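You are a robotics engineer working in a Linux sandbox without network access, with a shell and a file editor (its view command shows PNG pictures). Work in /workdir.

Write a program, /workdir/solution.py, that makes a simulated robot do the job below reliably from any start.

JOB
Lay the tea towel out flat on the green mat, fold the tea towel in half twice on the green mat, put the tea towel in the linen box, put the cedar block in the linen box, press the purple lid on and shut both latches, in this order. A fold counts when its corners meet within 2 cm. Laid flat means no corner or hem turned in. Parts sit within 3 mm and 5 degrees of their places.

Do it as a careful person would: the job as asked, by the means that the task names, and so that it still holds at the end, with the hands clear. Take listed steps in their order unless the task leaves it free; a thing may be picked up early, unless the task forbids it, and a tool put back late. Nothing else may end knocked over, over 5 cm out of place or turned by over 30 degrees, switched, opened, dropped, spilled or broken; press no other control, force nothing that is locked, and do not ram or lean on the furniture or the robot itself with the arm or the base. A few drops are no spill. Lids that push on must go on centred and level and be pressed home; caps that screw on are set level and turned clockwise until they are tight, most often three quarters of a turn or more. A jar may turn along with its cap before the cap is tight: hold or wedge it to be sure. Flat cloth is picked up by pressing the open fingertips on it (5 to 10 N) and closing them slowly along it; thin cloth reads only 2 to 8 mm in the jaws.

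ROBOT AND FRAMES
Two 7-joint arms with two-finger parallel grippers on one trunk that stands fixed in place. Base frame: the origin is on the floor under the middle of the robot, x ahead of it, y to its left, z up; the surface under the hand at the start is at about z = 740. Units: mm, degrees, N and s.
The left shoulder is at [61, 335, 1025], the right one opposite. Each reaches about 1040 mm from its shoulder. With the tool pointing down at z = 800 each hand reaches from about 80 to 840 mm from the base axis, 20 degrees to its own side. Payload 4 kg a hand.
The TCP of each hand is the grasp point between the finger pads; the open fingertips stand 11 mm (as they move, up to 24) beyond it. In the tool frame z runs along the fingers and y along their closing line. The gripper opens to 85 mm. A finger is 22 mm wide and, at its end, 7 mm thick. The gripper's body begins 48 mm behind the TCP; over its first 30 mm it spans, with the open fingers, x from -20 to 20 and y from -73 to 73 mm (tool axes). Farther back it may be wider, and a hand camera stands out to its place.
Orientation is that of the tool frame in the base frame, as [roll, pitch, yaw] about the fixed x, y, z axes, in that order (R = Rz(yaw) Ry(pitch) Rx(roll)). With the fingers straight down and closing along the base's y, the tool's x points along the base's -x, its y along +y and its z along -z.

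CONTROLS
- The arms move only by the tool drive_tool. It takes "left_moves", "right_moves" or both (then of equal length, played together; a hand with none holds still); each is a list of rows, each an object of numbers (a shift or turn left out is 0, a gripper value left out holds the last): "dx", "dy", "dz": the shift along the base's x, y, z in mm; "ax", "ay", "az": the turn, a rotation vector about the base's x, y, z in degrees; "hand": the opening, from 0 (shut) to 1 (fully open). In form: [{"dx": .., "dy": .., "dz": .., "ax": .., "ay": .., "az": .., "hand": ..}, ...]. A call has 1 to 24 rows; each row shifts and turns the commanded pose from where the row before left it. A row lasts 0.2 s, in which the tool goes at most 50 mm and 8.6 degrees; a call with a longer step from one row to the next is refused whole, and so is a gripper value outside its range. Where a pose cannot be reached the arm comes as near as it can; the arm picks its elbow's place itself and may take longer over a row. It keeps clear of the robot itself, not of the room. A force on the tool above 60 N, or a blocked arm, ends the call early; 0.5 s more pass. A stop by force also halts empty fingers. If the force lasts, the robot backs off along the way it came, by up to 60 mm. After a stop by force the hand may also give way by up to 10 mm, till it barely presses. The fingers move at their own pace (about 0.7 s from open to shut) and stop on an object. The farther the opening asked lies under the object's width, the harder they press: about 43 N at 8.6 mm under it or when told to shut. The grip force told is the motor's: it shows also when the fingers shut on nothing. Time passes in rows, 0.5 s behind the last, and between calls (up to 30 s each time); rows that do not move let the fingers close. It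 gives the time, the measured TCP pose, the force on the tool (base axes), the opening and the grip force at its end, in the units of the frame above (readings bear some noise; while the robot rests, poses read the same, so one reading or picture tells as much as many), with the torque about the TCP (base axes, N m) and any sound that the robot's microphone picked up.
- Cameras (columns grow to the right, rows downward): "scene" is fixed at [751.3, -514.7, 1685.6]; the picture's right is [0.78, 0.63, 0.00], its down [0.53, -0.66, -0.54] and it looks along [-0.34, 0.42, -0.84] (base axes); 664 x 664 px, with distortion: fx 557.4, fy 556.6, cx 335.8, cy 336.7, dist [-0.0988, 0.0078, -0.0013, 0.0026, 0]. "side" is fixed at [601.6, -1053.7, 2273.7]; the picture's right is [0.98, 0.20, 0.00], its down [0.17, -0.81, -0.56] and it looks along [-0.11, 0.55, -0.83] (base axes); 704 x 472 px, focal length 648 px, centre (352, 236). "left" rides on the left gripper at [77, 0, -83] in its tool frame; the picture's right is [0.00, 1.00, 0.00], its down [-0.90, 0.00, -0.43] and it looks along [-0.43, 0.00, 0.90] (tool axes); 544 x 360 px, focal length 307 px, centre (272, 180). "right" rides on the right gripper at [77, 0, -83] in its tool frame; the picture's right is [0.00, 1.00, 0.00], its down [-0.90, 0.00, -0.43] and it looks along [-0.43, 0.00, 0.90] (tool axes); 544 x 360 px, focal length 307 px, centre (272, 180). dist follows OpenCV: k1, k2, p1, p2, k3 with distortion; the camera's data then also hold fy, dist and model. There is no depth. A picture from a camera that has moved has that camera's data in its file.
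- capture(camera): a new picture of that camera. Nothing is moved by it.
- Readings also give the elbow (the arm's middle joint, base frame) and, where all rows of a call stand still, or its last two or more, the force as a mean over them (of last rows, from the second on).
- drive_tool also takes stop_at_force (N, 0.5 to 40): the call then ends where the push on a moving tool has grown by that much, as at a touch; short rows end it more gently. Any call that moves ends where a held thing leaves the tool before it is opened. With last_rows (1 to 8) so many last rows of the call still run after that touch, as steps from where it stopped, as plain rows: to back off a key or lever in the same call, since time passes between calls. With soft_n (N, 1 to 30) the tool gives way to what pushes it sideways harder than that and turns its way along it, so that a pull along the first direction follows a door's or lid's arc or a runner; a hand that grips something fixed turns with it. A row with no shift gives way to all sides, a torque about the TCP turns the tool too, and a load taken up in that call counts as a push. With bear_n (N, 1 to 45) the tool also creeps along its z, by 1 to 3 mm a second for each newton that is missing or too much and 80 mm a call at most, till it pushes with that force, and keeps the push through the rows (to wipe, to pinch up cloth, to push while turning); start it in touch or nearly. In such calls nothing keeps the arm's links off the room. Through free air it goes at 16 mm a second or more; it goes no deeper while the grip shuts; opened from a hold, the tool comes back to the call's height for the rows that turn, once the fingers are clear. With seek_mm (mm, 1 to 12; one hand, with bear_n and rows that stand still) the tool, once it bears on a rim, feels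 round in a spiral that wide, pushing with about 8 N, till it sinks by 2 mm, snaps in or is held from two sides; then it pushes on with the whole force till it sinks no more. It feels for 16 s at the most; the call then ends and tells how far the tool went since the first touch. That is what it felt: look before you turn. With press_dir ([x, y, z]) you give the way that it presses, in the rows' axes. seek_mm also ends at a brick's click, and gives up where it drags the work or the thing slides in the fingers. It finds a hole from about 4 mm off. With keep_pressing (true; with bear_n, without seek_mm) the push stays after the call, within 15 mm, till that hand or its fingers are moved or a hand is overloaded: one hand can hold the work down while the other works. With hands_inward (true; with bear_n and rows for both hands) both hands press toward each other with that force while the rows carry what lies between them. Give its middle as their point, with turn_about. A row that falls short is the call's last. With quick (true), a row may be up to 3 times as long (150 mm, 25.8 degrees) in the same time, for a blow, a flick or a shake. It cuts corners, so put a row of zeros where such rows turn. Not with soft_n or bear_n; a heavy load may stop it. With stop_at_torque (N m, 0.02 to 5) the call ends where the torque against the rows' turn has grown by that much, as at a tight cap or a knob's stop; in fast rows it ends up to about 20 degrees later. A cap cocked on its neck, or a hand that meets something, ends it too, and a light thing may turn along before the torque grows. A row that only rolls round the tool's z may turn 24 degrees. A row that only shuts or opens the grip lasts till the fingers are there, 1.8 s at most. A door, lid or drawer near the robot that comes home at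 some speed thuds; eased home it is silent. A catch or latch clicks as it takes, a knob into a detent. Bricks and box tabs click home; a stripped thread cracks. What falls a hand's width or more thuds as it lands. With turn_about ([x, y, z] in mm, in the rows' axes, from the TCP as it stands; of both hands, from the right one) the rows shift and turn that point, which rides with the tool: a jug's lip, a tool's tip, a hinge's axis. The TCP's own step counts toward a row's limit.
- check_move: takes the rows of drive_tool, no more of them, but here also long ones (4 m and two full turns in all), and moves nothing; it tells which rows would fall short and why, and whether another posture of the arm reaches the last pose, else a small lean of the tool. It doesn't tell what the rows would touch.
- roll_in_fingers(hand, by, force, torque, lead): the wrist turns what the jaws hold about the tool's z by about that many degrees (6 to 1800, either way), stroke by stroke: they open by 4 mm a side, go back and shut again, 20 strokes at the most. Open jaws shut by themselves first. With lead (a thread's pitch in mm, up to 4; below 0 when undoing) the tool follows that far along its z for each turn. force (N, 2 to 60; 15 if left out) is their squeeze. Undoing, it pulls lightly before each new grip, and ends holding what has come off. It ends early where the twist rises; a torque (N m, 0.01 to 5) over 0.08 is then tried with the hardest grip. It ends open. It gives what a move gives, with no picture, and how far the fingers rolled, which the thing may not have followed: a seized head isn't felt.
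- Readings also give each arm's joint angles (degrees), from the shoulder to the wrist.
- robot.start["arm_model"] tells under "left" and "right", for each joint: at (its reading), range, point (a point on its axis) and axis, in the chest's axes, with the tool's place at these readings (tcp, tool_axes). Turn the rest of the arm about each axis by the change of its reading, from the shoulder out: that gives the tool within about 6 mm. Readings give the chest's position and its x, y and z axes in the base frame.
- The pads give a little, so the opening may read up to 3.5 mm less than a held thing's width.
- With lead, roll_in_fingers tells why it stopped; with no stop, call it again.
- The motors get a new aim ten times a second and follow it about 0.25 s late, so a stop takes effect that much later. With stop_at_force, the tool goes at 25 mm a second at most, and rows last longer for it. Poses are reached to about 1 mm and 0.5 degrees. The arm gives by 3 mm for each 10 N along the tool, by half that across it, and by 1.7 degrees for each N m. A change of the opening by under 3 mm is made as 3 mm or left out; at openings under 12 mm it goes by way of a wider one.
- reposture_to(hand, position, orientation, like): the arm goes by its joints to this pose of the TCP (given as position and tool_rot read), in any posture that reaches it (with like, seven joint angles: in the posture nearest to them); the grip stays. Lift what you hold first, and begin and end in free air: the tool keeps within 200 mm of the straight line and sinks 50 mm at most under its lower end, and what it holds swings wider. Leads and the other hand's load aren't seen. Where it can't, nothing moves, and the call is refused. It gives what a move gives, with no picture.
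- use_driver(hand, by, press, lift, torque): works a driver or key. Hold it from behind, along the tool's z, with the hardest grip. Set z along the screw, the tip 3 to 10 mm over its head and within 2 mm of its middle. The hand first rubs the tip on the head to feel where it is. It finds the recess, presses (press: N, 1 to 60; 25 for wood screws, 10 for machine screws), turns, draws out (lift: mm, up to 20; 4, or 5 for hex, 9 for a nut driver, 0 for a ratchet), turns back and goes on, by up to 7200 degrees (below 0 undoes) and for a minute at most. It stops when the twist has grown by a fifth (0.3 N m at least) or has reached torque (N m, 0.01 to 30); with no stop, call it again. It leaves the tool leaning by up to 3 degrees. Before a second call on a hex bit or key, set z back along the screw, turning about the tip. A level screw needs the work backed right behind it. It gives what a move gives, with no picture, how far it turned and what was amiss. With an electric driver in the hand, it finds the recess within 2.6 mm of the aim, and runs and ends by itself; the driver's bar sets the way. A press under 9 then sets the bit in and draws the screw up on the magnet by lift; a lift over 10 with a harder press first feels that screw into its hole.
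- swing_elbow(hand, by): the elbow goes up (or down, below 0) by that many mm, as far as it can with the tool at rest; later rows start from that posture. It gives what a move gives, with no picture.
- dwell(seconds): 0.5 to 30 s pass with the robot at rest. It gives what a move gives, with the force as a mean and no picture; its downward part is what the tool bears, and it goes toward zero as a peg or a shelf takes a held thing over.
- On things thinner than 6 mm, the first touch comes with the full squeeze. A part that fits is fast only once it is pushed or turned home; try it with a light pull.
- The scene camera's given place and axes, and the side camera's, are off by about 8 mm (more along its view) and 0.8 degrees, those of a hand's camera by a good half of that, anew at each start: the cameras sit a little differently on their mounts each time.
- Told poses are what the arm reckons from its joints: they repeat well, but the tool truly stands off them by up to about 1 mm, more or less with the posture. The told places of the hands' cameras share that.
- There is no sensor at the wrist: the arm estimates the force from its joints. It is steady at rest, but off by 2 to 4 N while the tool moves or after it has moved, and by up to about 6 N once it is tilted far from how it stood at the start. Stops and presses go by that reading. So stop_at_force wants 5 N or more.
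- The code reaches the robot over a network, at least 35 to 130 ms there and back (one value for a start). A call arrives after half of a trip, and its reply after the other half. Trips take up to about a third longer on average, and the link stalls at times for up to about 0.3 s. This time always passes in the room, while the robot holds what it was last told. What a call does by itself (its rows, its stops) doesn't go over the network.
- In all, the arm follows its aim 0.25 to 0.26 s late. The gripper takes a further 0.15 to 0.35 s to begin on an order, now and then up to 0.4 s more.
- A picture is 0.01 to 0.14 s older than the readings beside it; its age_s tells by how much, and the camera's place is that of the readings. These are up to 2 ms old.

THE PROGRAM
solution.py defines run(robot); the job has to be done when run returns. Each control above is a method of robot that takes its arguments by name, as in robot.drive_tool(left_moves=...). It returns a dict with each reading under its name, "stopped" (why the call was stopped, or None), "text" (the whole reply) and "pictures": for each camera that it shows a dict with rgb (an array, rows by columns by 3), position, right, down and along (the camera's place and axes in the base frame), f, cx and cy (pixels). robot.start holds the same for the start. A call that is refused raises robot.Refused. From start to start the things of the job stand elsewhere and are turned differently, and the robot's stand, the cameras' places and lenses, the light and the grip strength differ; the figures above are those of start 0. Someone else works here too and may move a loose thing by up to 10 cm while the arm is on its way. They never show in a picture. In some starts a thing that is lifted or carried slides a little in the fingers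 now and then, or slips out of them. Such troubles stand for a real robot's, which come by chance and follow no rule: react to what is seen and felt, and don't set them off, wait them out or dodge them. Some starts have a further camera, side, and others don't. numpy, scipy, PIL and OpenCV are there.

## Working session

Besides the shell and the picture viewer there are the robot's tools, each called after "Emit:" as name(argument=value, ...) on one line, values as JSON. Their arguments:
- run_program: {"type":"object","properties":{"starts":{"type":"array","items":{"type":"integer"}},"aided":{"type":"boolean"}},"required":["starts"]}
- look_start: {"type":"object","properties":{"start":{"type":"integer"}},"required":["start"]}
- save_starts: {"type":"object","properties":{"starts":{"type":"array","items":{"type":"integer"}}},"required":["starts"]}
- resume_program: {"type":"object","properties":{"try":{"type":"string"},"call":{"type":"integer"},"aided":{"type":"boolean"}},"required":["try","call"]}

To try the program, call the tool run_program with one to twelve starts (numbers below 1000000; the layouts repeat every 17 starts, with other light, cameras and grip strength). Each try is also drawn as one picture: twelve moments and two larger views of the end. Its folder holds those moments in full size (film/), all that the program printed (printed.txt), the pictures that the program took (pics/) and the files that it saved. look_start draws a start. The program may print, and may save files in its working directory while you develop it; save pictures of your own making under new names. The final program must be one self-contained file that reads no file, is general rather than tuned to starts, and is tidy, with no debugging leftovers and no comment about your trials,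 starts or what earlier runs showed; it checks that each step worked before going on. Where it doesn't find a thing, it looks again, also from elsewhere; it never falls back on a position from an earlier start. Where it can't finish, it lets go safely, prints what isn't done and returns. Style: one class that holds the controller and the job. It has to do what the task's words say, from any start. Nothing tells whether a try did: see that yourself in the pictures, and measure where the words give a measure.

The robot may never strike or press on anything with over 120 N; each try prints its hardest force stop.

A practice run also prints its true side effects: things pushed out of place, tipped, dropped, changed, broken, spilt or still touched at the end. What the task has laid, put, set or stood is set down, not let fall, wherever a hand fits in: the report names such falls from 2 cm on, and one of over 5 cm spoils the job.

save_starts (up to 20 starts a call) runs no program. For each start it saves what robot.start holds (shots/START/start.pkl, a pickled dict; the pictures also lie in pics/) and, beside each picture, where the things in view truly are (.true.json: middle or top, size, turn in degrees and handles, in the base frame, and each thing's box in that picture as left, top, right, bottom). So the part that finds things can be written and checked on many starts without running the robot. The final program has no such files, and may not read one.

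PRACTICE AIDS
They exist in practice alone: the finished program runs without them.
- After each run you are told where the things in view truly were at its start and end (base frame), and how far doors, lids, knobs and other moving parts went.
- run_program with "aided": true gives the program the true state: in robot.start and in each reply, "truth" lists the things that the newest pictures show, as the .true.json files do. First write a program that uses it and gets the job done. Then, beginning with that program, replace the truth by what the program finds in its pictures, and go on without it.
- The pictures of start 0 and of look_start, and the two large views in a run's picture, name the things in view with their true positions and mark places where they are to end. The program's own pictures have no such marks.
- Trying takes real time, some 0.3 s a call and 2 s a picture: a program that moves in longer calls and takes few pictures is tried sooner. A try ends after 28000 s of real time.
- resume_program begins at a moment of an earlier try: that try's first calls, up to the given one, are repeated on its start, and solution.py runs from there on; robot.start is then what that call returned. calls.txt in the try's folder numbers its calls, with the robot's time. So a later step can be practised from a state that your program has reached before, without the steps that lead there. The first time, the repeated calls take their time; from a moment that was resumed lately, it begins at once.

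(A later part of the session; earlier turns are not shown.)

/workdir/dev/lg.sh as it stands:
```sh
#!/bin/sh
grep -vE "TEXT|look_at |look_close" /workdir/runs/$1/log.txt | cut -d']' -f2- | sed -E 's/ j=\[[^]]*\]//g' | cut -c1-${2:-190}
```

```bash
cd /workdir; sh dev/lg.sh 064_start72 170 | tail -n +4; python3 dev/t_caps.py 064 330 4 72:5,6,7,10 2>/dev/null || python3 dev/t_caps.py 064 330 4 72:3,5
```

```text
 side left [266.1, 109.7] [261.6, 109.6]
 side right [371.2, 114.1] [364.7, 114.3]
 pressed L [263,86,765,182,0,-4] z=765.0 F=[0.1,0.0,9.0] w=56.8 g=1 R [375,94,766,-177,-29,-5] z=766.3 F=[-0.9,-0.2,9.3] w=58.4 g=2 
 swept L [265,64,770,182,0,-6] z=770.3 F=[0.4,7.9,16.1] w=7.6 g=37 R [378,71,771,-178,-29,-6] z=770.8 F=[-0.3,3.4,13.0] w=7.6 g=38 
 cap 5 left layer_left [[258,28,805],[261,27,799],[250,29,816],[246,28,810]] 0.2 832.0
 covered left 0
 cap 6 right layer_left [[258,27,805],[260,27,799],[250,29,816],[246,28,810]] 0.2 832.0
 covered right 218
 cap 7 scene up [[261,-13,1006],[263,-13,999],[253,-13,1016],[249,-13,1011]] 0.1 1032.0
 up L [268,-15,1024,182,0,0] z=1024.5 F=[3.3,1.3,-0.9] w=7.1 g=35 R [380,-10,1023,-177,-29,-1] z=1022.6 F=[-3.0,1.5,-1.0] w=6.9 g=34 
 cap 8 scene over [[260,-263,1004],[260,-265,997],[261,-255,1015],[260,-251,1009]] 0.1 1032.0
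 over L [258,-269,1023,90,0,0] z=1023.0 F=[-0.2,0.0,-0.3] w=6.4 g=33 R [262,-380,1020,-270,0,29] z=1020.4 F=[2.4,3.4,-1.2] w=4.8 g=26 
 in L [494,-266,788,90,3,-5] z=787.8 F=[-0.1,-3.6,0.3] w=6.4 g=33 R [496,-379,785,-270,0,29] z=784.9 F=[0.3,4.3,0.7] w=4.8 g=27 
 cap 9 scene in [[497,-263,769],[497,-266,762],[497,-254,779],[497,-251,773]] 0.2 796.0
 IN True
 CHECK stripes 3334 3212 [144.1, 41.0]
 RES3 [2.2, 7.8, 14.2, 10.2, 15.6]
 [425.2, -318.1, 0.1] [430.2, -320.9, 0.2]
```

View /workdir/v/a.png

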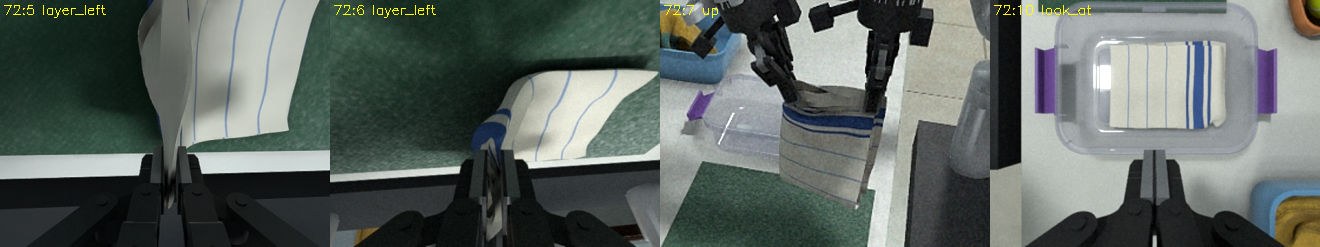

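```bash
cd /workdir && wc -l src/*.py && cat src/00_head.py src/10_arms.py
```

```text
   96 src/00_head.py
  166 src/10_arms.py
  133 src/20_eyes.py
   79 src/30_mat.py
  116 src/40_towelsee.py
  219 src/50_cloth.py
  268 src/52_spread.py
  172 src/54_fold.py
  136 src/60_things.py
   71 src/70_pack.py
  197 src/75_lid.py
   35 src/80_job.py
 1688 total
"""Spreads and folds a tea towel, packs it into the linen box with a cedar block and latches the lid.

A pose is an array [x, y, z, yaw, lean_x, lean_y]. With yaw 0 the fingers close along the base's y
and the hand camera looks ahead; the lean (degrees) tips the fingers from straight down toward x and y.
Pictures are judged by their tone: warmth (log R/B), greenness and log brightness, all against the table.
"""
import itertools
import math

import cv2
import numpy as np
from scipy import ndimage
from scipy.optimize import least_squares
from scipy.spatial.transform import Rotation

SIDE = {'left': 1, 'right': -1}
TABLE_Z = 740.0
MAT_Z = TABLE_Z + 3
MAT_SIZE = (320.0, 450.0)
CAMERA_AT = np.array([77.0, 0.0, -83.0])
CAMERA_DIP = 25.5
UPPER_ARM, FOREARM, WRIST_TO_TCP = 420.8, 314.4, 309.5
TOWEL_SIZE, PINCH_WIDTH = np.array([392.0, 275.0]), 44.0
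SWEEPS = {1: (48.0, 1.0), 2: (48.0, 2.0), 4: (57.0, 4.5)}   # by layers: the opening, and the inner finger's height
BLOCK_SIZE, BOX_SIZE = (50.0, 30.0, 18.0), (282.0, 212.0)
LID_SIZE, LID_ROUNDING, HANDLE_SIZE, HANDLE_HEIGHT = (290.0, 220.0), 42.0, (124.0, 26.0), 13.5
RIM_Z, LID_HOME_Z, LATCH_Z = TABLE_Z + 70, TABLE_Z + 71, TABLE_Z + 45
LATCH_REACH, LATCH_SHUT = 181.0, 156.0


class Unfinished(Exception):
    """A step of the job could not be done."""


def unit(v):
    v = np.asarray(v, float)
    return v / (np.linalg.norm(v) + 1e-12)


def norm(v):
    return float(np.linalg.norm(v))


def heading(v):
    return math.degrees(math.atan2(v[1], v[0]))


def toward(degrees):
    return np.array([math.cos(math.radians(degrees)), math.sin(math.radians(degrees))])


def wrap(degrees, period=360.0):
    return (degrees + period / 2) % period - period / 2


def turn2(degrees):
    return np.column_stack([toward(degrees), toward(degrees + 90)])


def tool_axes(yaw, lean):
    tip = Rotation.from_rotvec([lean[1], -lean[0], 0], degrees=True)
    return (tip * Rotation.from_euler('z', yaw, degrees=True)).as_matrix() @ np.diag([-1.0, 1.0, -1.0])


def other(hand):
    return 'right' if hand == 'left' else 'left'


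def finger_length(width):
    """How far the fingertips stand beyond the TCP at an opening."""
    return float(np.interp(width, (0, 20, 36, 44, 60, 85), (24.1, 23.9, 22.8, 21.8, 19, 11)))


def shifted(pose, dx=0.0, dy=0.0, dz=0.0):
    return pose + [dx, dy, dz, 0, 0, 0]


class Job:
    """The controller of both arms, the eyes, and the steps of the job."""

    def __init__(self, robot):
        self.robot = robot
        self.now = robot.start
        self.shoulder = {hand: np.add(robot.start['arm_model'][hand]['point'][1], robot.start['chest position'])
                         for hand in SIDE}
        self.white = {}
        self.mount_error = {}
        self.mat = None
        self.mat_size = np.array(MAT_SIZE)
        self.places = {}
        self.first_pictures = []
        self.last_picture = None

    def say(self, *words):
        print(*words)

    # ---------------------------------------------------------------- arms

    def pose(self, hand):
        """The measured pose, with the yaw counted as the wrist is wound."""
        place = np.array(self.now[hand + '_position'], float)
        axes = Rotation.from_euler('xyz', self.now[hand + '_tool_rot'], degrees=True).as_matrix()
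        lean = unit(axes[:2, 2]) * math.degrees(math.acos(min(1.0, -axes[2, 2])))
        yaw = -heading(tool_axes(0, lean).T @ axes[:, 0])
        wound = self.bearing(hand, place) + SIDE[hand] * (180 - self.now[hand + '_joint angles'][6])
        return np.r_[place, wound + wrap(yaw - wound), lean]

    def opening(self, hand):
        return self.now[hand + '_gripper_width']

    def force(self, hand):
        return np.array(self.now[hand + '_ft_force'], float)

    def bearing(self, hand, place):
        return heading(np.asarray(place)[:2] - self.shoulder[hand][:2])

    def winding(self, hand, place, yaw):
        """How far the wrist stands from the middle of its range at this yaw."""
        return wrap(yaw - self.bearing(hand, place) - SIDE[hand] * 175)

    def reaches(self, hand, place, lean):
        fingers = tool_axes(0, lean)[:, 2]
        span = np.asarray(place) - WRIST_TO_TCP * fingers - self.shoulder[hand]
        length = norm(span)
        if not 258 < length < 718:
            return False
        rise = math.atan2(span[2], norm(span[:2])) - math.acos(
            (length ** 2 + FOREARM ** 2 - UPPER_ARM ** 2) / (2 * length * FOREARM))
        forearm = np.r_[unit(span[:2]) * math.cos(rise), math.sin(rise)]
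        return forearm @ fingers > math.cos(math.radians(110))

    def least_lean(self, hand, place, way=None, most=60, base=0.0):
        """The lean nearest to `base`, along `way` from it, with which the hand reaches the place, or None."""
        way = toward(self.bearing(hand, place)) if way is None else way
        for degrees in sorted(range(-most, most + 1, 2), key=abs):
            if self.reaches(hand, place, base + way * degrees):
                return base + way * degrees
        return None

    def aim(self, hand, place, yaw, lean=None):
        """A pose at the place; without a lean it leans as little as the arm's reach allows."""
        if lean is None:
            lean = self.least_lean(hand, place)
        if lean is None:
            raise Unfinished('a place is out of reach')
        return np.r_[place, self.bearing(hand, place) + SIDE[hand] * 175 + self.winding(hand, place, yaw), lean]

    def drive(self, rows, **options):
        """Plays rows, given by hand; tells whether nothing stopped them."""
        self.now = self.robot.drive_tool(**{hand + '_moves': part for hand, part in rows.items()}, **options)
        return not self.now['stopped']

    def move(self, ways, opening=None, step=45.0, settle=0, **options):
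        """Moves hands together through their poses; tells whether they all arrived."""
        ways = {hand: np.atleast_2d(np.array(way, float)) for hand, way in ways.items()}
        paths = {hand: [self.pose(hand)] for hand in ways}
        for leg in range(max(map(len, ways.values()))):
            change = {hand: way[min(leg, len(way) - 1)] - paths[hand][-1] for hand, way in ways.items()}
            count = max(math.ceil(max(norm(c[:3]) / step, norm(c[3:]) / 8, 0.01)) for c in change.values())
            for hand, path in paths.items():
                path += [path[-1] + change[hand] * (k + 1) / count for k in range(count)]
        for path in paths.values():
            path += [path[-1]] * settle
        for first in range(0, len(path) - 1, 24):
            parts = {hand: path[first:first + 25] for hand, path in paths.items()}
            rows = {hand: [self.row(a, b) for a, b in zip(part, part[1:])] for hand, part in parts.items()}
            for hand in rows:
                width = opening.get(hand) if isinstance(opening, dict) else opening
                if width is not None:
                    rows[hand][0]['hand'] = min(1.0, width / 85)
            if not (self.drive(rows, **options) and all(self.is_at(hand, part[-1]) for hand, part in parts.items())):
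                return False
        return True

    def is_at(self, hand, pose):
        error = self.pose(hand) - pose
        return norm(error[:3]) < 10 and norm(error[3:]) < 5

    @staticmethod
    def row(a, b):
        turn = Rotation.from_matrix(tool_axes(b[3], b[4:]) @ tool_axes(a[3], a[4:]).T).as_rotvec(degrees=True)
        return dict(zip(('dx', 'dy', 'dz', 'ax', 'ay', 'az'), map(float, (*(b - a)[:3], *turn))))

    def travel(self, ways, **options):
        """Moves through free air; a hand that falls short is sent on once more."""
        if self.move(ways, **options):
            return True
        ends = {hand: np.atleast_2d(way)[-1] for hand, way in ways.items()}
        return all([self.move({hand: end}) for hand, end in ends.items()])

    def lift(self, hands, height, **options):
        return self.move({hand: shifted(self.pose(hand), dz=height) for hand in hands}, **options)

    def grip(self, hands, width):
        self.drive({hand: [{'hand': min(1.0, width / 85)}] for hand in hands})

    def rest_pose(self, hand):
        """A pose out at the side that leaves room for the other arm."""
        return self.aim(hand, [430, SIDE[hand] * 600, TABLE_Z + 250], SIDE[hand] * 200)

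    def above(self, hand, pose, height):
        """A pose over the given one, drawn toward the middle of the arm's reach as far as that asks."""
        over = shifted(pose, dz=height)
        way = toward(self.bearing(hand, pose)) * (-10 if norm(pose[:2] - self.shoulder[hand][:2]) > 400 else 10)
        for _ in range(15):
            if not self.reaches(hand, over[:3], over[4:]):
                over[:2] += way
        return over

    def level(self, hand):
        """The pose that the hand has, lifted to a height at which it clears all that is on the table."""
        pose = self.pose(hand)
        return self.above(hand, pose, max(0.0, TABLE_Z + 150 - pose[2]))

    def send(self, poses, loaded=False, **options):
        """Takes hands to poses over all that is on the table."""
        self.raise_elbows(poses)
        for _ in range(2):
            for hand, pose in poses.items():
                if self.leans_back(hand) and not loaded:
                    self.unwind(hand, self.aim(hand, [450, SIDE[hand] * 335, TABLE_Z + 230], pose[3]))
            arrived = self.travel({hand: [self.level(hand), pose] for hand, pose in poses.items()}, **options)
            poses = {hand: pose for hand, pose in poses.items() if self.leans_back(hand) and (not arrived or pose[2] < TABLE_Z + 180)}
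            if loaded or not poses:
                break
        return arrived

    def raise_elbows(self, hands):
        """Brings up elbows that have swung inward, where they are in the other arm's way."""
        for hand in hands:
            if self.now[hand + '_joint angles'][2] > 45:
                before = self.now[hand + '_joint angles'], self.now[hand + '_elbow']
                self.now = self.robot.swing_elbow(hand=hand, by=200)
                self.say('ELBOW', hand, *before, self.now[hand + '_joint angles'], self.now[hand + '_elbow'], self.now['stopped'])

    def leans_back(self, hand):
        """Whether the upper arm has swung behind the shoulder, from where the hand cannot get down to the table."""
        return self.now[hand + '_joint angles'][1] < -25

    def go(self, poses, **options):
        """Sends hands to poses; a hand without a pose makes room."""
        return self.send({hand: poses.get(hand, self.rest_pose(hand)) for hand in SIDE}, **options)

    def at_tip(self, hand, tip, yaw, lean, width):
        """The pose that puts the point between the fingertips at `tip`."""
        return self.aim(hand, np.asarray(tip, float) - finger_length(width) * tool_axes(yaw, lean)[:, 2], yaw, lean)

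    def nearer_hand(self, place):
        return 'left' if place[1] > -60 else 'right'

    def unwind(self, hand, pose):
        """Takes the arm to a pose in its working posture: elbow up and ahead, the wrist wound as the yaw says."""
        self.travel({hand: self.above(hand, self.pose(hand), max(0.0, pose[2] - self.pose(hand)[2]))})
        turn = Rotation.from_matrix(tool_axes(pose[3], pose[4:])).as_euler('xyz', degrees=True)
        like = [-SIDE[hand] * self.bearing(hand, pose), 25, 0, 100, 0, 70, 5 - SIDE[hand] * self.winding(hand, pose, pose[3])]
        self.say('unwind', hand, self.now[hand + '_joint angles'], like)
        try:
            self.now = self.robot.reposture_to(hand=hand, position=pose[:3].tolist(), orientation=turn.tolist(), like=like)
        except self.robot.Refused:
            self.say('refused')
            self.travel({hand: pose})
        self.say('unwound', self.now[hand + '_joint angles'])
```

```bash
cd /workdir && cat src/50_cloth.py src/52_spread.py
```

```text
    # ---------------------------------------------------------------- handling cloth

    def plan_pinch(self, hand, xy, closing, swing=0.0, slants=(0, 15, -15, 30, -30)):
        """The pose at which the open fingertips stand round xy and close along the heading `closing`, with room in
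        the wrist to turn on by `swing`, or None. It leans only across that line, so that both fingers touch."""
        if self.beside_box_wall(xy):
            return None
        z = (MAT_Z if self.over_mat(xy) else TABLE_Z) + 2
        plans = []
        for slant, quarter in itertools.product(slants, (90, -90)):
            yaw = closing + slant + quarter
            wound = max(abs(self.winding(hand, xy, yaw) + turn) for turn in (0, swing))
            lean = self.least_lean(hand, np.r_[xy, z + 30], toward(yaw), 24)
            if lean is not None and wound < 160:
                tip = np.r_[xy + unit(lean) * min(6, norm(lean)), z + 0.19 * norm(lean)]
                plans.append((abs(slant) + norm(lean) + 0.05 * wound, self.at_tip(hand, tip, yaw, lean, PINCH_WIDTH)))
        return min(plans, key=lambda plan: plan[0])[1] if plans else None

    def beside_box_wall(self, xy):
        """Whether a hand that comes down there would push the box."""
        box = self.places['box']
        return abs(np.max(np.abs((xy - box[:2]) @ turn2(box[2])) - np.array(BOX_SIZE) / 2)) < 48

    def plan_corner(self, hand, corner, goal):
        """The pose that pinches a corner, closing along its long edge, and the yaw with which the hand
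        then has that edge run along the heading `goal`; None if the hand can't do that."""
        swing = wrap(goal - heading(corner['long']))
        pose = self.plan_pinch(hand, corner['place'] + corner['long'] * 27 + corner['short'] * 12, heading(corner['long']), swing)
        return None if pose is None else (pose, pose[3] + swing)

    def plan_tip(self, hand, tip, goal):
        """The same for a bunched tip, taken between the fingers; `goal` is the heading for the way into the cloth."""
        swing = wrap(goal - heading(tip['inward']))
        pose = self.plan_pinch(hand, tip['place'] + tip['inward'] * 24, heading(tip['inward']) + 90, swing)
        return None if pose is None else (pose, pose[3] + swing)

    def hover(self, poses):
        """Takes the hands, opened for a pinch, over their poses."""
        self.send({hand: self.above(hand, pose, 105) for hand, pose in poses.items()}, opening=PINCH_WIDTH)

    def corners_below(self, hand, place, half):
        return self.see_corners(self.shoot(hand), place, (half, half), MAT_Z + 2 * self.over_mat(place))

    @staticmethod
    def same_corner(corner, found, within):
        """The one of the corners found that lies like the given one, or None."""
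        return next((new for new in found if norm(new['place'] - corner['place']) < within
                     and min(new['long'] @ corner['long'], new['short'] @ corner['short']) > 0.7), None)

    def corner_again(self, hand, corner, within):
        """The same corner as the hovering hand sees it now, or else as it was seen before."""
        return self.same_corner(corner, self.corners_below(hand, corner['place'], within + 60), within) or corner

    def press(self, hands, force, rows=7):
        self.drive({hand: [{}] * rows for hand in hands}, bear_n=force, press_dir=[0, 0, -1])

    def shut(self, hands):
        """Waits till the shutting fingers squeeze."""
        for _ in range(5):
            if min(self.now[hand + '_gripper_force'] for hand in hands) < 15:
                self.drive({hand: [{'hand': 0}] for hand in hands})

    def pinch(self, poses):
        """Presses the open fingertips on the cloth, shuts them slowly along it and lifts them a little;
        tells whether all hands hold it."""
        self.move({hand: shifted(pose, dz=6) for hand, pose in poses.items()}, opening=PINCH_WIDTH, step=25)
        self.press(poses, 7)
        widths = [*np.arange(PINCH_WIDTH, 12, -6), 0]
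        rows = [{'dx': 0.3 * (-1) ** k, 'dz': finger_length(b) - finger_length(a), 'hand': float(b / 85)}
                for k, (a, b) in enumerate(zip(widths, widths[1:]))]
        self.drive({hand: rows + [{}] * 3 for hand in poses})
        self.shut(poses)
        self.trace('pinched', poses)
        self.lift(poses, 15, step=8)
        self.trace('lifted', poses)
        return all(map(self.holds_cloth, poses))

    def pinch_firmly(self, poses, inward):
        """Pinches; a hand that comes up empty tries again, farther along its way into the cloth."""
        for depth in (0, 7, 14):
            if self.pinch({hand: shifted(pose, *inward[hand] * depth) for hand, pose in poses.items()}):
                return True
            poses = {hand: pose for hand, pose in poses.items() if not self.holds_cloth(hand)}
            self.lift(poses, 10)
            self.grip(poses, PINCH_WIDTH)
        return False

    def plan_sweep(self, hand, edge, inward, layers, stance):
        """Poses, each with its opening, in which the inner finger rests on so many layers of cloth while the outer
        one slides over the mat and gathers their edge. The hand has about the yaw of `stance`, and that part of
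        its lean which lies along the edge."""
        width, rise = SWEEPS[layers]
        yaw = stance[0] + wrap(heading(inward) + 90 - stance[0], 180)
        along = toward(yaw)
        across = self.least_lean(hand, np.r_[edge + inward * 15, MAT_Z + 24], along, 24, along * (along @ stance[1:]))
        if across is None:
            raise Unfinished("the towel's edge is out of reach")
        way = []
        for opening in (*np.arange(width, 12, -6), 0):
            half, tilt = max(opening, 6) / 2, min(rise / (max(opening, 14) + 7), 0.095)
            tip = np.r_[edge + inward * (width - 4 - half), MAT_Z + 3 + (half + 7) * tilt + 0.19 * norm(across)]
            way.append((self.at_tip(hand, tip, yaw, across + inward * math.degrees(tilt), opening), opening))
        return way

    def sweep(self, ways):
        """Moves hands and fingers through such ways."""
        self.drive({hand: [dict(self.row(a, b), hand=float(opening / 85)) for (a, _), (b, opening) in zip(way, way[1:])] + [{}] * 3
                    for hand, way in ways.items()})
        for hand, way in ways.items():
            if abs(self.opening(hand) - way[-1][1]) > 13:
                self.grip([hand], way[-1][1])

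    def gather_edge(self, edges, inward, layers):
        """Sweeps up the edge over which the hands hover, and lifts it. Where a layer is seen to stay on the mat,
        they set the edge back and sweep again. Tells whether all layers came."""
        for depth in (0, 4, -3):
            ways = {hand: self.plan_sweep(hand, edge + inward[hand] * depth, inward[hand], layers, self.pose(hand)[3:])
                    for hand, edge in edges.items()}

            def through(steps):
                return {hand: [shifted(way[-1][0], *inward[hand] * on, z) for on, z in steps] for hand, way in ways.items()}

            self.move({hand: shifted(way[0][0], dz=15) for hand, way in ways.items()}, opening=SWEEPS[layers][0], step=25)
            self.move({hand: shifted(way[0][0], dz=-3) for hand, way in ways.items()}, step=6)
            self.press(ways, 9, 5)
            self.trace('pressed', ways)
            self.sweep(ways)
            self.trace('swept', ways)
            self.move(through([(10, 28), (32, 58)]), step=14)
            if all([self.holds_cloth(hand) and not (layers > 1 and self.layer_left(hand, edge, inward[hand]))
                    for hand, edge in edges.items()]):
                return True
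            self.say('LAYER LEFT', [self.opening(hand) for hand in SIDE])
            self.move(through([(10, 28), (0, 3)]), step=14)
            self.sweep({hand: way[::-1] for hand, way in ways.items()})
            self.peek('back')
        return False

    def layer_left(self, hand, edge, inward):
        """Whether cloth still lies where the lifted edge was."""
        xy = edge + self.grid((23, 0), (18, 70)) @ turn2(heading(inward)).T
        tone, seen = self.sample(self.shoot(hand), xy, MAT_Z + 5)
        covered = np.sum(seen & ~self.shows('mat', tone) & self.over_mat(xy, 5))
        self.say('covered', hand, covered)
        return covered > 250

    def unroll_hem(self, outward, length):
        """Lets go of a hem that lies rolled on top. The fingers open ahead only, and the rear one strokes the roll outward."""
        self.grip(SIDE, 13)
        steps = [(5, 22), (5, 30)] + [((length - 10) / 4, 30)] * 4
        self.drive({hand: [{'dx': float(outward[0] * on), 'dy': float(outward[1] * on), 'dz': -0.5, 'hand': width / 85}
                           for on, width in steps] for hand in SIDE})
        self.peek('sprung')
        self.move({hand: self.above(hand, self.pose(hand), 110) for hand in SIDE}, step=25)

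    def holds_cloth(self, hand):
        return 0.6 < self.opening(hand) < (24 if self.now[hand + '_gripper_force'] > 2 else 10)

    def span(self):
        return norm(self.pose('left')[:2] - self.pose('right')[:2])

    def draw_taut(self, longest):
        """Moves the hands apart till the cloth between them pulls, and returns their span."""
        way = unit(self.pose('left')[:2] - self.pose('right')[:2]) * max(1.0, longest - self.span()) / 2
        self.move({hand: shifted(self.pose(hand), *(side * way)) for hand, side in SIDE.items()}, step=4, stop_at_force=4)
        self.trace('taut')
        return self.span()

    def holding(self, hand, tip, yaw, lean=0.0):
        """The pose that has the shut fingertips at `tip`, with the wrist wound to that yaw, and as near to
        that lean as the arm's reach allows."""
        lean = self.least_lean(hand, np.add(tip, [0, 0, finger_length(0)]), base=lean)
        if lean is None:
            raise Unfinished('a place is out of reach')
        return np.r_[tip - finger_length(0) * tool_axes(yaw, lean)[:, 2], yaw, lean]

    def stations(self, yaws, line, course, origin, splay=None):
        """The poses of hands that carry cloth along a course. A station is x, y, z from the origin (an x, y and
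        heading); the left fingertips stand off it by half of `line`, the right ones by as much the other way.
        With `splay`, the wrists lean apart by so many degrees."""
        line = turn2(origin[2]) @ line
        return {hand: [self.holding(hand, np.r_[origin[:2] + turn2(origin[2]) @ [x, y] + SIDE[hand] * line / 2, MAT_Z + z],
                                    yaw, -SIDE[hand] * unit(line) * splay[hand] if splay else 0.0)
                       for x, y, z in course] for hand, yaw in yaws.items()}

    def follow(self, ways, step):
        """Carries cloth through poses; hands that fall short go on from where they are. Tells whether they came
        to the end with the cloth."""
        for _ in range(4):
            arrived = self.move(ways, step=step)
            if arrived or not all(map(self.holds_cloth, ways)):
                break
            hand, way = next(iter(ways.items()))
            place = self.pose(hand)[:3]
            detours = [norm(place - a[:3]) + norm(place - b[:3]) - norm(a[:3] - b[:3]) for a, b in zip(way, way[1:])]
            ahead = int(np.argmin(detours)) + 1 if detours and min(detours) < 15 else 0
            ways = {hand: way[ahead:] for hand, way in ways.items()}
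        return arrived and all(map(self.holds_cloth, ways))

    def carry(self, yaws, line, course, step=35):
        """Carries cloth along a course over the mat."""
        return self.follow(self.stations(yaws, line, course, self.mat), step)

    def release(self, hands, width=24):
        self.grip(hands, width)
        self.move({hand: self.above(hand, self.pose(hand), 90) for hand in hands}, step=25)

    def put_down(self):
        """Sets down on the mat whatever cloth the hands hold, and takes them away."""
        hands = [hand for hand in SIDE if self.holds_cloth(hand)]
        self.say('put down', hands)
        if len(hands) == 1 and self.pose(hands[0])[2] > MAT_Z + 70:
            hand, side = hands[0], SIDE[hands[0]]
            self.send({other(hand): self.rest_pose(other(hand))})
            self.carry({hand: self.pose(hand)[3]}, (0, 0), [(0, -side * 60, self.pose(hand)[2] - MAT_Z - 24), (0, side * 150, 25)])
        elif hands:
            self.travel({hand: shifted(self.pose(hand), dz=min(0.0, MAT_Z + 50 - self.pose(hand)[2])) for hand in hands})
        self.release(hands or list(SIDE), PINCH_WIDTH)

    # ---------------------------------------------------------------- laying the towel out

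    def spread_towel(self, towel):
        """Works on the towel till it is seen to lie flat on the mat, and returns its frame."""
        turns, tried = 0, set()
        for _ in range(40):
            frame = towel and self.towel_frame(towel)
            if frame and frame['flat']:
                frame['cut'] = self.standing_corners(frame)
                if not frame['cut']:
                    self.say('STEP FLAT')
                    return frame
            if towel is None or towel['area'] < 12000:
                self.fetch_towel()
            elif self.tired(): pass
            elif frame and frame['share'] > 0.96 and frame['cut'] and 'iron' not in tried:
                self.iron_corners(frame['cut'])
                tried.add('iron')
            elif frame and frame['share'] > 0.95 and frame['dent'] < 10 and frame['lack'] < 20 and not frame['cut'] and 'pull' not in tried:
                self.pull_edge(frame)
                tried.add('pull')
            elif frame and (turns == 0 or turns < 6 and norm(frame['places'][0] - frame['places'][3]) > TOWEL_SIZE[0] - 22):
                self.turn_over(frame)
                turns, tried = turns + 1, set()
            else:
                self.unfurl_from(towel['corners'] + towel['tips'])
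                turns, tried = 0, set()
            towel = self.look_at_mat()
        raise Unfinished('the tea towel is not laid flat')

    def look_at_mat(self):
        self.go({'left': self.view_pose('left', self.on_mat(-34, 0), 500, 180)}, opening=85)
        return self.see_towel(self.shoot('left'), self.mat[:2], (230, 290))

    def fetch_towel(self):
        """Finds the towel where it lies off the mat, and starts on it."""
        heap = self.find('tea towel', self.spot_towel, 400, 180)
        box = self.places.get('box')
        if box is not None and norm(heap - box[:2]) < 150:
            place = box[:2] + np.clip(heap - box[:2], (-50, -30), (50, 30))
            self.unfurl_from([dict(place=place + [0, 24], inward=toward(-90))])
            return
        corners = self.see_corners(self.last_picture, heap, (190, 210), TABLE_Z + 2)
        if not corners:
            corners = self.see_corners(self.look_at('left', heap + [0, 90], 280, 150), heap, (190, 210), TABLE_Z + 2)
        corners.sort(key=lambda corner: -corner['score'] - corner['place'][1] / 500)
        self.say('heap', heap, [(np.round(c['place']).tolist(), round(float(c['score']), 2)) for c in corners])
        self.unfurl_from(corners + [dict(place=heap + toward(way) * 55, inward=-toward(way)) for way in (180, 135)])

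    def plan_start(self, end):
        """The hand for a corner or a tip by which the towel is first lifted, and its plan; None if neither can take it."""
        first = 'left' if self.mat_coordinates(end['place'])[1] > -90 else 'right'
        for hand in (first, other(first)):
            along = self.mat[2] - SIDE[hand] * 90
            plan = self.plan_corner(hand, end, along) if 'long' in end else self.plan_tip(hand, end, along + 35)
            if plan:
                return hand, *plan
        return None

    def unfurl_from(self, ends):
        """Takes the towel by the first of these corners and tips that a hand can reach, and unfurls it. A corner has
        to show again from close by; else those that do show from there come first."""
        for _ in range(10):
            if not ends:
                return
            end, *ends = ends
            plan = self.plan_start(end)
            if plan and 'long' in end:
                self.send({other(plan[0]): self.rest_pose(other(plan[0]))})
                self.hover({plan[0]: plan[1]})
                found = self.corners_below(plan[0], end['place'], 190)
                corner = self.same_corner(end, found, 130) or (end if 'close' in end else None)
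                self.say('corner', end['place'], heading(end['long']), corner and corner['place'])
                if corner is None:
                    ends = [dict(new, close=True) for new in found if new['score'] > 0.3] + ends
                end, plan = corner, corner and self.plan_start(corner)
            if plan:
                hand, pose, yaw = plan
                twist = np.sign(wrap(heading(end['short']) - heading(end['long']))) if 'long' in end else 1
                self.send({other(hand): self.rest_pose(other(hand))})
                self.hover({hand: pose})
                if not (self.pinch_firmly({hand: pose}, {hand: unit(pose[:2] - end['place'])}) and self.unfurl(hand, yaw, twist)):
                    self.put_down()
                return

    def unfurl(self, hand, yaw, twist):
        """With one corner in the hand, the other hand takes the opposite corner from the end of the towel's train.
        Laid down by that diagonal, the towel shows the corner at the end of the long edge, and is laid flat by that
        edge. `twist` is 1 where the corner's short edge runs to the left of its long one, else -1."""
        side, helper = SIDE[hand], other(hand)
        along, trail = self.mat[2] - side * 90, side * twist
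        yaws = {hand: yaw - 35 * twist}
        self.move({hand: self.above(hand, self.pose(hand), 140)}, step=25)
        train = [(60, -side * 60, 420), (20, -side * 150, 500), (20, -side * 115, 470), (20, side * 280, 190)]
        if not (self.holds_cloth(hand) and self.carry(yaws, (0, 0), train)):
            return False
        self.trace('train')

        towel = self.look_beside(helper, self.on_mat(30, -side * 20))
        if towel is None:
            return False
        cloth = towel['xy'][towel['cloth']]
        end = cloth[np.argmax(cloth @ toward(along))]
        near, far = (cloth[np.linalg.norm(cloth - end, axis=1) < reach].mean(0) for reach in (35, 70))
        inward = unit(far - end)
        plan = self.plan_tip(helper, dict(place=near - inward * 22, inward=inward), along + 180)
        if plan is None or norm(near - self.pose(hand)[:2]) < 200:
            return False
        self.hover({helper: plan[0]})
        if not self.pinch_firmly({helper: plan[0]}, {helper: inward}):
            return False
        yaws[helper] = plan[1]
        if not self.carry(yaws, (0, min(self.span(), 380)), [(20, 70 * side, 230), (trail * -150, 20, 290)]):
            return False
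        line = (0, self.draw_taut(440) - 6)
        self.peek('diagonal')
        if not self.carry(yaws, line, [(trail * x, 20, z) for x, z in ((-170, 270), (-145, 225), (-40, 145), (70, 65), (135, 25))]):
            return False
        self.release([helper], PINCH_WIDTH)

        expected = self.on_mat(trail * -10, 20 - side * (280 - line[1] / 2))
        towel = self.look_beside(helper, expected)
        ends = [] if towel is None else [corner for corner in towel['corners'] if corner['long'] @ toward(along) < -0.4] + towel['tips']
        ends = [end for end in ends if 280 < norm(end['place'] - self.pose(hand)[:2]) < 400 and norm(end['place'] - expected[:2]) < 130]
        self.say('ends', expected, [(np.round(e['place']).tolist(), 'long' in e) for e in ends])
        plan = self.plan_end(helper, ends[0], along + 180, trail) if ends else None
        if plan is None:
            return False
        self.hover({helper: plan[0]})
        if 'long' in ends[0]:
            plan = self.plan_corner(helper, self.corner_again(helper, ends[0], 40), along + 180) or plan
        if not self.pinch_firmly({helper: plan[0]}, {helper: unit(plan[0][:2] - ends[0]['place'])}):
            return False
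        self.move({hand: self.above(hand, self.pose(hand), 70) for hand in SIDE}, step=25)
        return self.lay_out({hand: yaw, helper: plan[1]}, 290, 350, 263)

    def look_beside(self, hand, place):
        """Looks at the mat round a place while the other hand goes on holding the towel."""
        self.send({hand: self.view_pose(hand, np.r_[place[:2], MAT_Z], 320, SIDE[hand] * 180)}, opening={hand: 85})
        return self.see_towel(self.shoot(hand), place[:2], (170, 230))

    def plan_end(self, hand, end, goal, trail):
        """Plans the pinch of a corner or a tip at the end of a long edge, which is to run along the heading `goal`."""
        if 'long' in end:
            return self.plan_corner(hand, end, goal)
        return self.plan_tip(hand, end, goal + 45 * trail * SIDE[hand])

    def lay_out(self, yaws, slack, taut, drop):
        """Hangs the towel by its long edge, `drop` long, over the mat's near side, draws that edge taut and drags
        the towel down toward the far side. Tells whether the hands held it to the end."""
        if not self.carry(yaws, (0, min(self.span() - 8, slack)), [(x, 0, drop + 55) for x in (-90, -150)]):
            return False
        line = (0, self.draw_taut(taut) - 3)
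        if not (self.carry(yaws, line, [(-195, 0, drop + 37), (-172, 0, drop + 3), (drop - 171, 0, 44)])
                and self.carry(yaws, line, [(drop - 149, 0, 24), (drop - 140, 0, 8)], step=12)):
            return False
        self.unroll_hem(toward(self.mat[2]), 282 - drop if drop < 250 else 20)
        return True

    def turn_over(self, frame):
        """Takes a towel that lies about open by its near edge and lays it out the other side up."""
        ends = dict(left=frame['corners'][0], right=frame['corners'][3])
        self.say('TURN', -1, [(np.round(e['place']).tolist(), round(float(e['score']), 2)) for e in ends.values()])
        yaws = {hand: side * 90 + self.mat[2] for hand, side in SIDE.items()}
        self.hover({hand: self.plan_sweep(hand, end['place'] + end['long'] * 12, end['short'], 1, (yaws[hand], 0, 0))[0][0]
                    for hand, end in ends.items()})
        ends = {hand: self.corner_again(hand, end, 15) for hand, end in ends.items()}
        edges = {hand: end['place'] + end['long'] * 12 for hand, end in ends.items()}
        self.say('KIND', 3)
        if not (self.gather_edge(edges, {hand: end['short'] for hand, end in ends.items()}, 1) and self.lay_out(yaws, 355, 380, 235)):
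            self.put_down()

    def towel_frame(self, towel):
        """For a towel that lies about open on the mat: its corners (near left, far left, far right, near right),
        with a score of 0 for those that don't lie bare, and how far the outline is drawn in between them."""
        outline = towel['outline'][~towel['hidden']]
        _, angle, size = self.rectangle(outline)
        axes = turn2(wrap(angle - 90, 180)).T
        if towel['area'] < 0.7 * np.prod(TOWEL_SIZE) or np.abs(size - TOWEL_SIZE).max() > 70:
            return None
        corners = []
        for signs in np.array([[-1, 1], [1, 1], [1, -1], [-1, -1]]):
            short, long = -signs[:, None] * axes
            tip, place = self.square_corner(outline, long, short)
            corner = dict(place=place, long=long, short=short, score=0)
            corners.append(next((bare for bare in towel['corners'] if norm(bare['place'] - tip) < 9 and bare['long'] @ long > 0.7), corner))
        places = np.array([corner['place'] for corner in corners])
        dent = max(cv2.pointPolygonTest(places.astype(np.float32), tuple(map(float, point)), True) for point in outline[::4])
        lack = np.max(np.tile(TOWEL_SIZE[::-1], 2) - np.linalg.norm(places - np.roll(places, -1, 0), axis=1))
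        share = towel['area'] / np.prod(TOWEL_SIZE)
        corners = [dict(corner, gap=np.linalg.norm(outline - corner['place'], axis=1).min()) for corner in corners]
        cut = [corner for corner in corners if corner['gap'] > 4.6]
        flat = lack < 9 and dent < 8 and share > 0.99 and not cut and self.over_mat(places, 2).all()
        self.say('frame', np.round(places).tolist(), 'dent', dent, 'lack', lack, 'bare', np.array([c['score'] for c in corners]) * 10, 'share', share * 100, 'gaps', np.array([c['gap'] for c in corners]))
        return dict(corners=corners, places=places, towel=towel, share=share, dent=dent, lack=lack, cut=cut, flat=flat)

    @staticmethod
    def square_corner(outline, long, short):
        """The tip of an outline from which its edges run these two ways, and the place where those edges meet."""
        tip = outline[np.argmin(outline @ (long + short))]
        near = outline[np.linalg.norm(outline - tip, axis=1) < 26]
        return tip, (near @ short).min() * short + (near @ long).min() * long

    def standing_corners(self, frame):
        """The corners that stand up. Seen aslant from outside, such a corner is missing from the outline."""
        standing = []
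        for pair, edge in (((1, 2), 'short'), ((0, 3), 'long')):
            corners = {hand: frame['corners'][k] for hand, k in zip(SIDE, pair)}
            self.send({hand: self.aim(hand, np.r_[corner['place'] - corner[edge] * 25, MAT_Z + 90], heading(corner[edge]))
                       for hand, corner in corners.items()}, opening=85)
            for hand, corner in corners.items():
                close = self.see_towel(self.shoot(hand), corner['place'] + 30 * (corner['long'] + corner['short']), (65, 65))
                if close is not None:
                    place = self.square_corner(close['outline'], corner['long'], corner['short'])[1]
                    gap = np.linalg.norm(close['outline'] - place, axis=1).min()
                    self.say('STAND', edge, hand, gap, place - corner['place'])
                    standing += [dict(corner, gap=gap)] * int(gap > 6)
        return standing

    def iron_corners(self, corners):
        """Strokes corners that stand up or lie turned over on top outward with the shut fingertips, and presses them down."""
        for corner in corners:
            out = -unit(corner['long'] + corner['short'])
            hand = 'left' if self.mat_coordinates(corner['place'])[1] > 0 else 'right'
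            yaw = SIDE[hand] * 180 + wrap(heading(out) + 90, 180)
            reach = 2 * min(corner['gap'], 30) + 20
            way = [self.holding(hand, np.r_[corner['place'] - out * inset, MAT_Z + z], yaw) for inset, z in ((reach, 50), (reach, 5), (7, 5))]
            self.say('IRON', hand, corner['place'], corner['gap'])
            self.go({hand: way[0]}, opening={hand: 0})
            self.move({hand: way[1]}, step=20)
            self.move({hand: way[2]}, step=8)
            self.press([hand], 6, 3)
            self.lift([hand], 60, step=30)

    def pull_edge(self, frame):
        """Draws wrinkles out: the shut fingertips press on the long edge that lags more behind its place,
        each where its half of that edge lags most, and slide it there."""
        places, out = self.mat_coordinates(frame['places']), TOWEL_SIZE[1] / 2 + 10
        ends = dict(left=places[:2, 1].min(), right=places[2:, 1].max())
        plans = []
        for way in (1, -1):
            spots = {}
            for hand, side in SIDE.items():
                edge = [(self.mat_coordinates(self.cloth_ends(frame['towel'], self.on_mat(0, ends[hand] - side * inset)[:2], self.mat[2])[int(way > 0)]), bonus)
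                        for inset, bonus in ((15, 0), (45, 2), (80, 4), (110, 1))]
                spots[hand] = min(edge, key=lambda spot: way * spot[0][0] - spot[1])[0]
            plans.append((sum(out - way * x for x, _ in spots.values()), way, spots))
        _, way, spots = max(plans, key=lambda plan: plan[0])
        middle = places[:, 1].mean()
        spare = np.clip(TOWEL_SIZE[0] - np.ptp(places[[1, 2] if way > 0 else [0, 3], 1]), 0, 30)
        poses = {hand: self.holding(hand, self.on_mat(x - way * 9, y, 9), SIDE[hand] * 270) for hand, (x, y) in spots.items()}
        shifts = {hand: turn2(self.mat[2]) @ [way * max(4, out - way * x), np.clip(middle, -10, 10) - middle + SIDE[hand] * spare / 2]
                  for hand, (x, y) in spots.items()}
        self.say('PULL', way, *spots.values(), *shifts.values())
        self.slide(poses, shifts)

    def slide(self, poses, shifts):
        """Presses the shut fingertips on the cloth, and moves them on by the shifts."""
        self.send({hand: self.above(hand, pose, 60) for hand, pose in poses.items()}, opening=0)
        self.move(poses, step=25)
        self.press(poses, 5)
        self.trace('pressed')
        count = math.ceil(max(map(norm, shifts.values())) / 8)
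        self.drive({hand: [{'dx': float(dx) / count, 'dy': float(dy) / count}] * count + [{}] for hand, (dx, dy) in shifts.items()},
                   bear_n=5, press_dir=[0, 0, -1])
        self.trace('pulled')
        self.lift(poses, 60, step=30)
```

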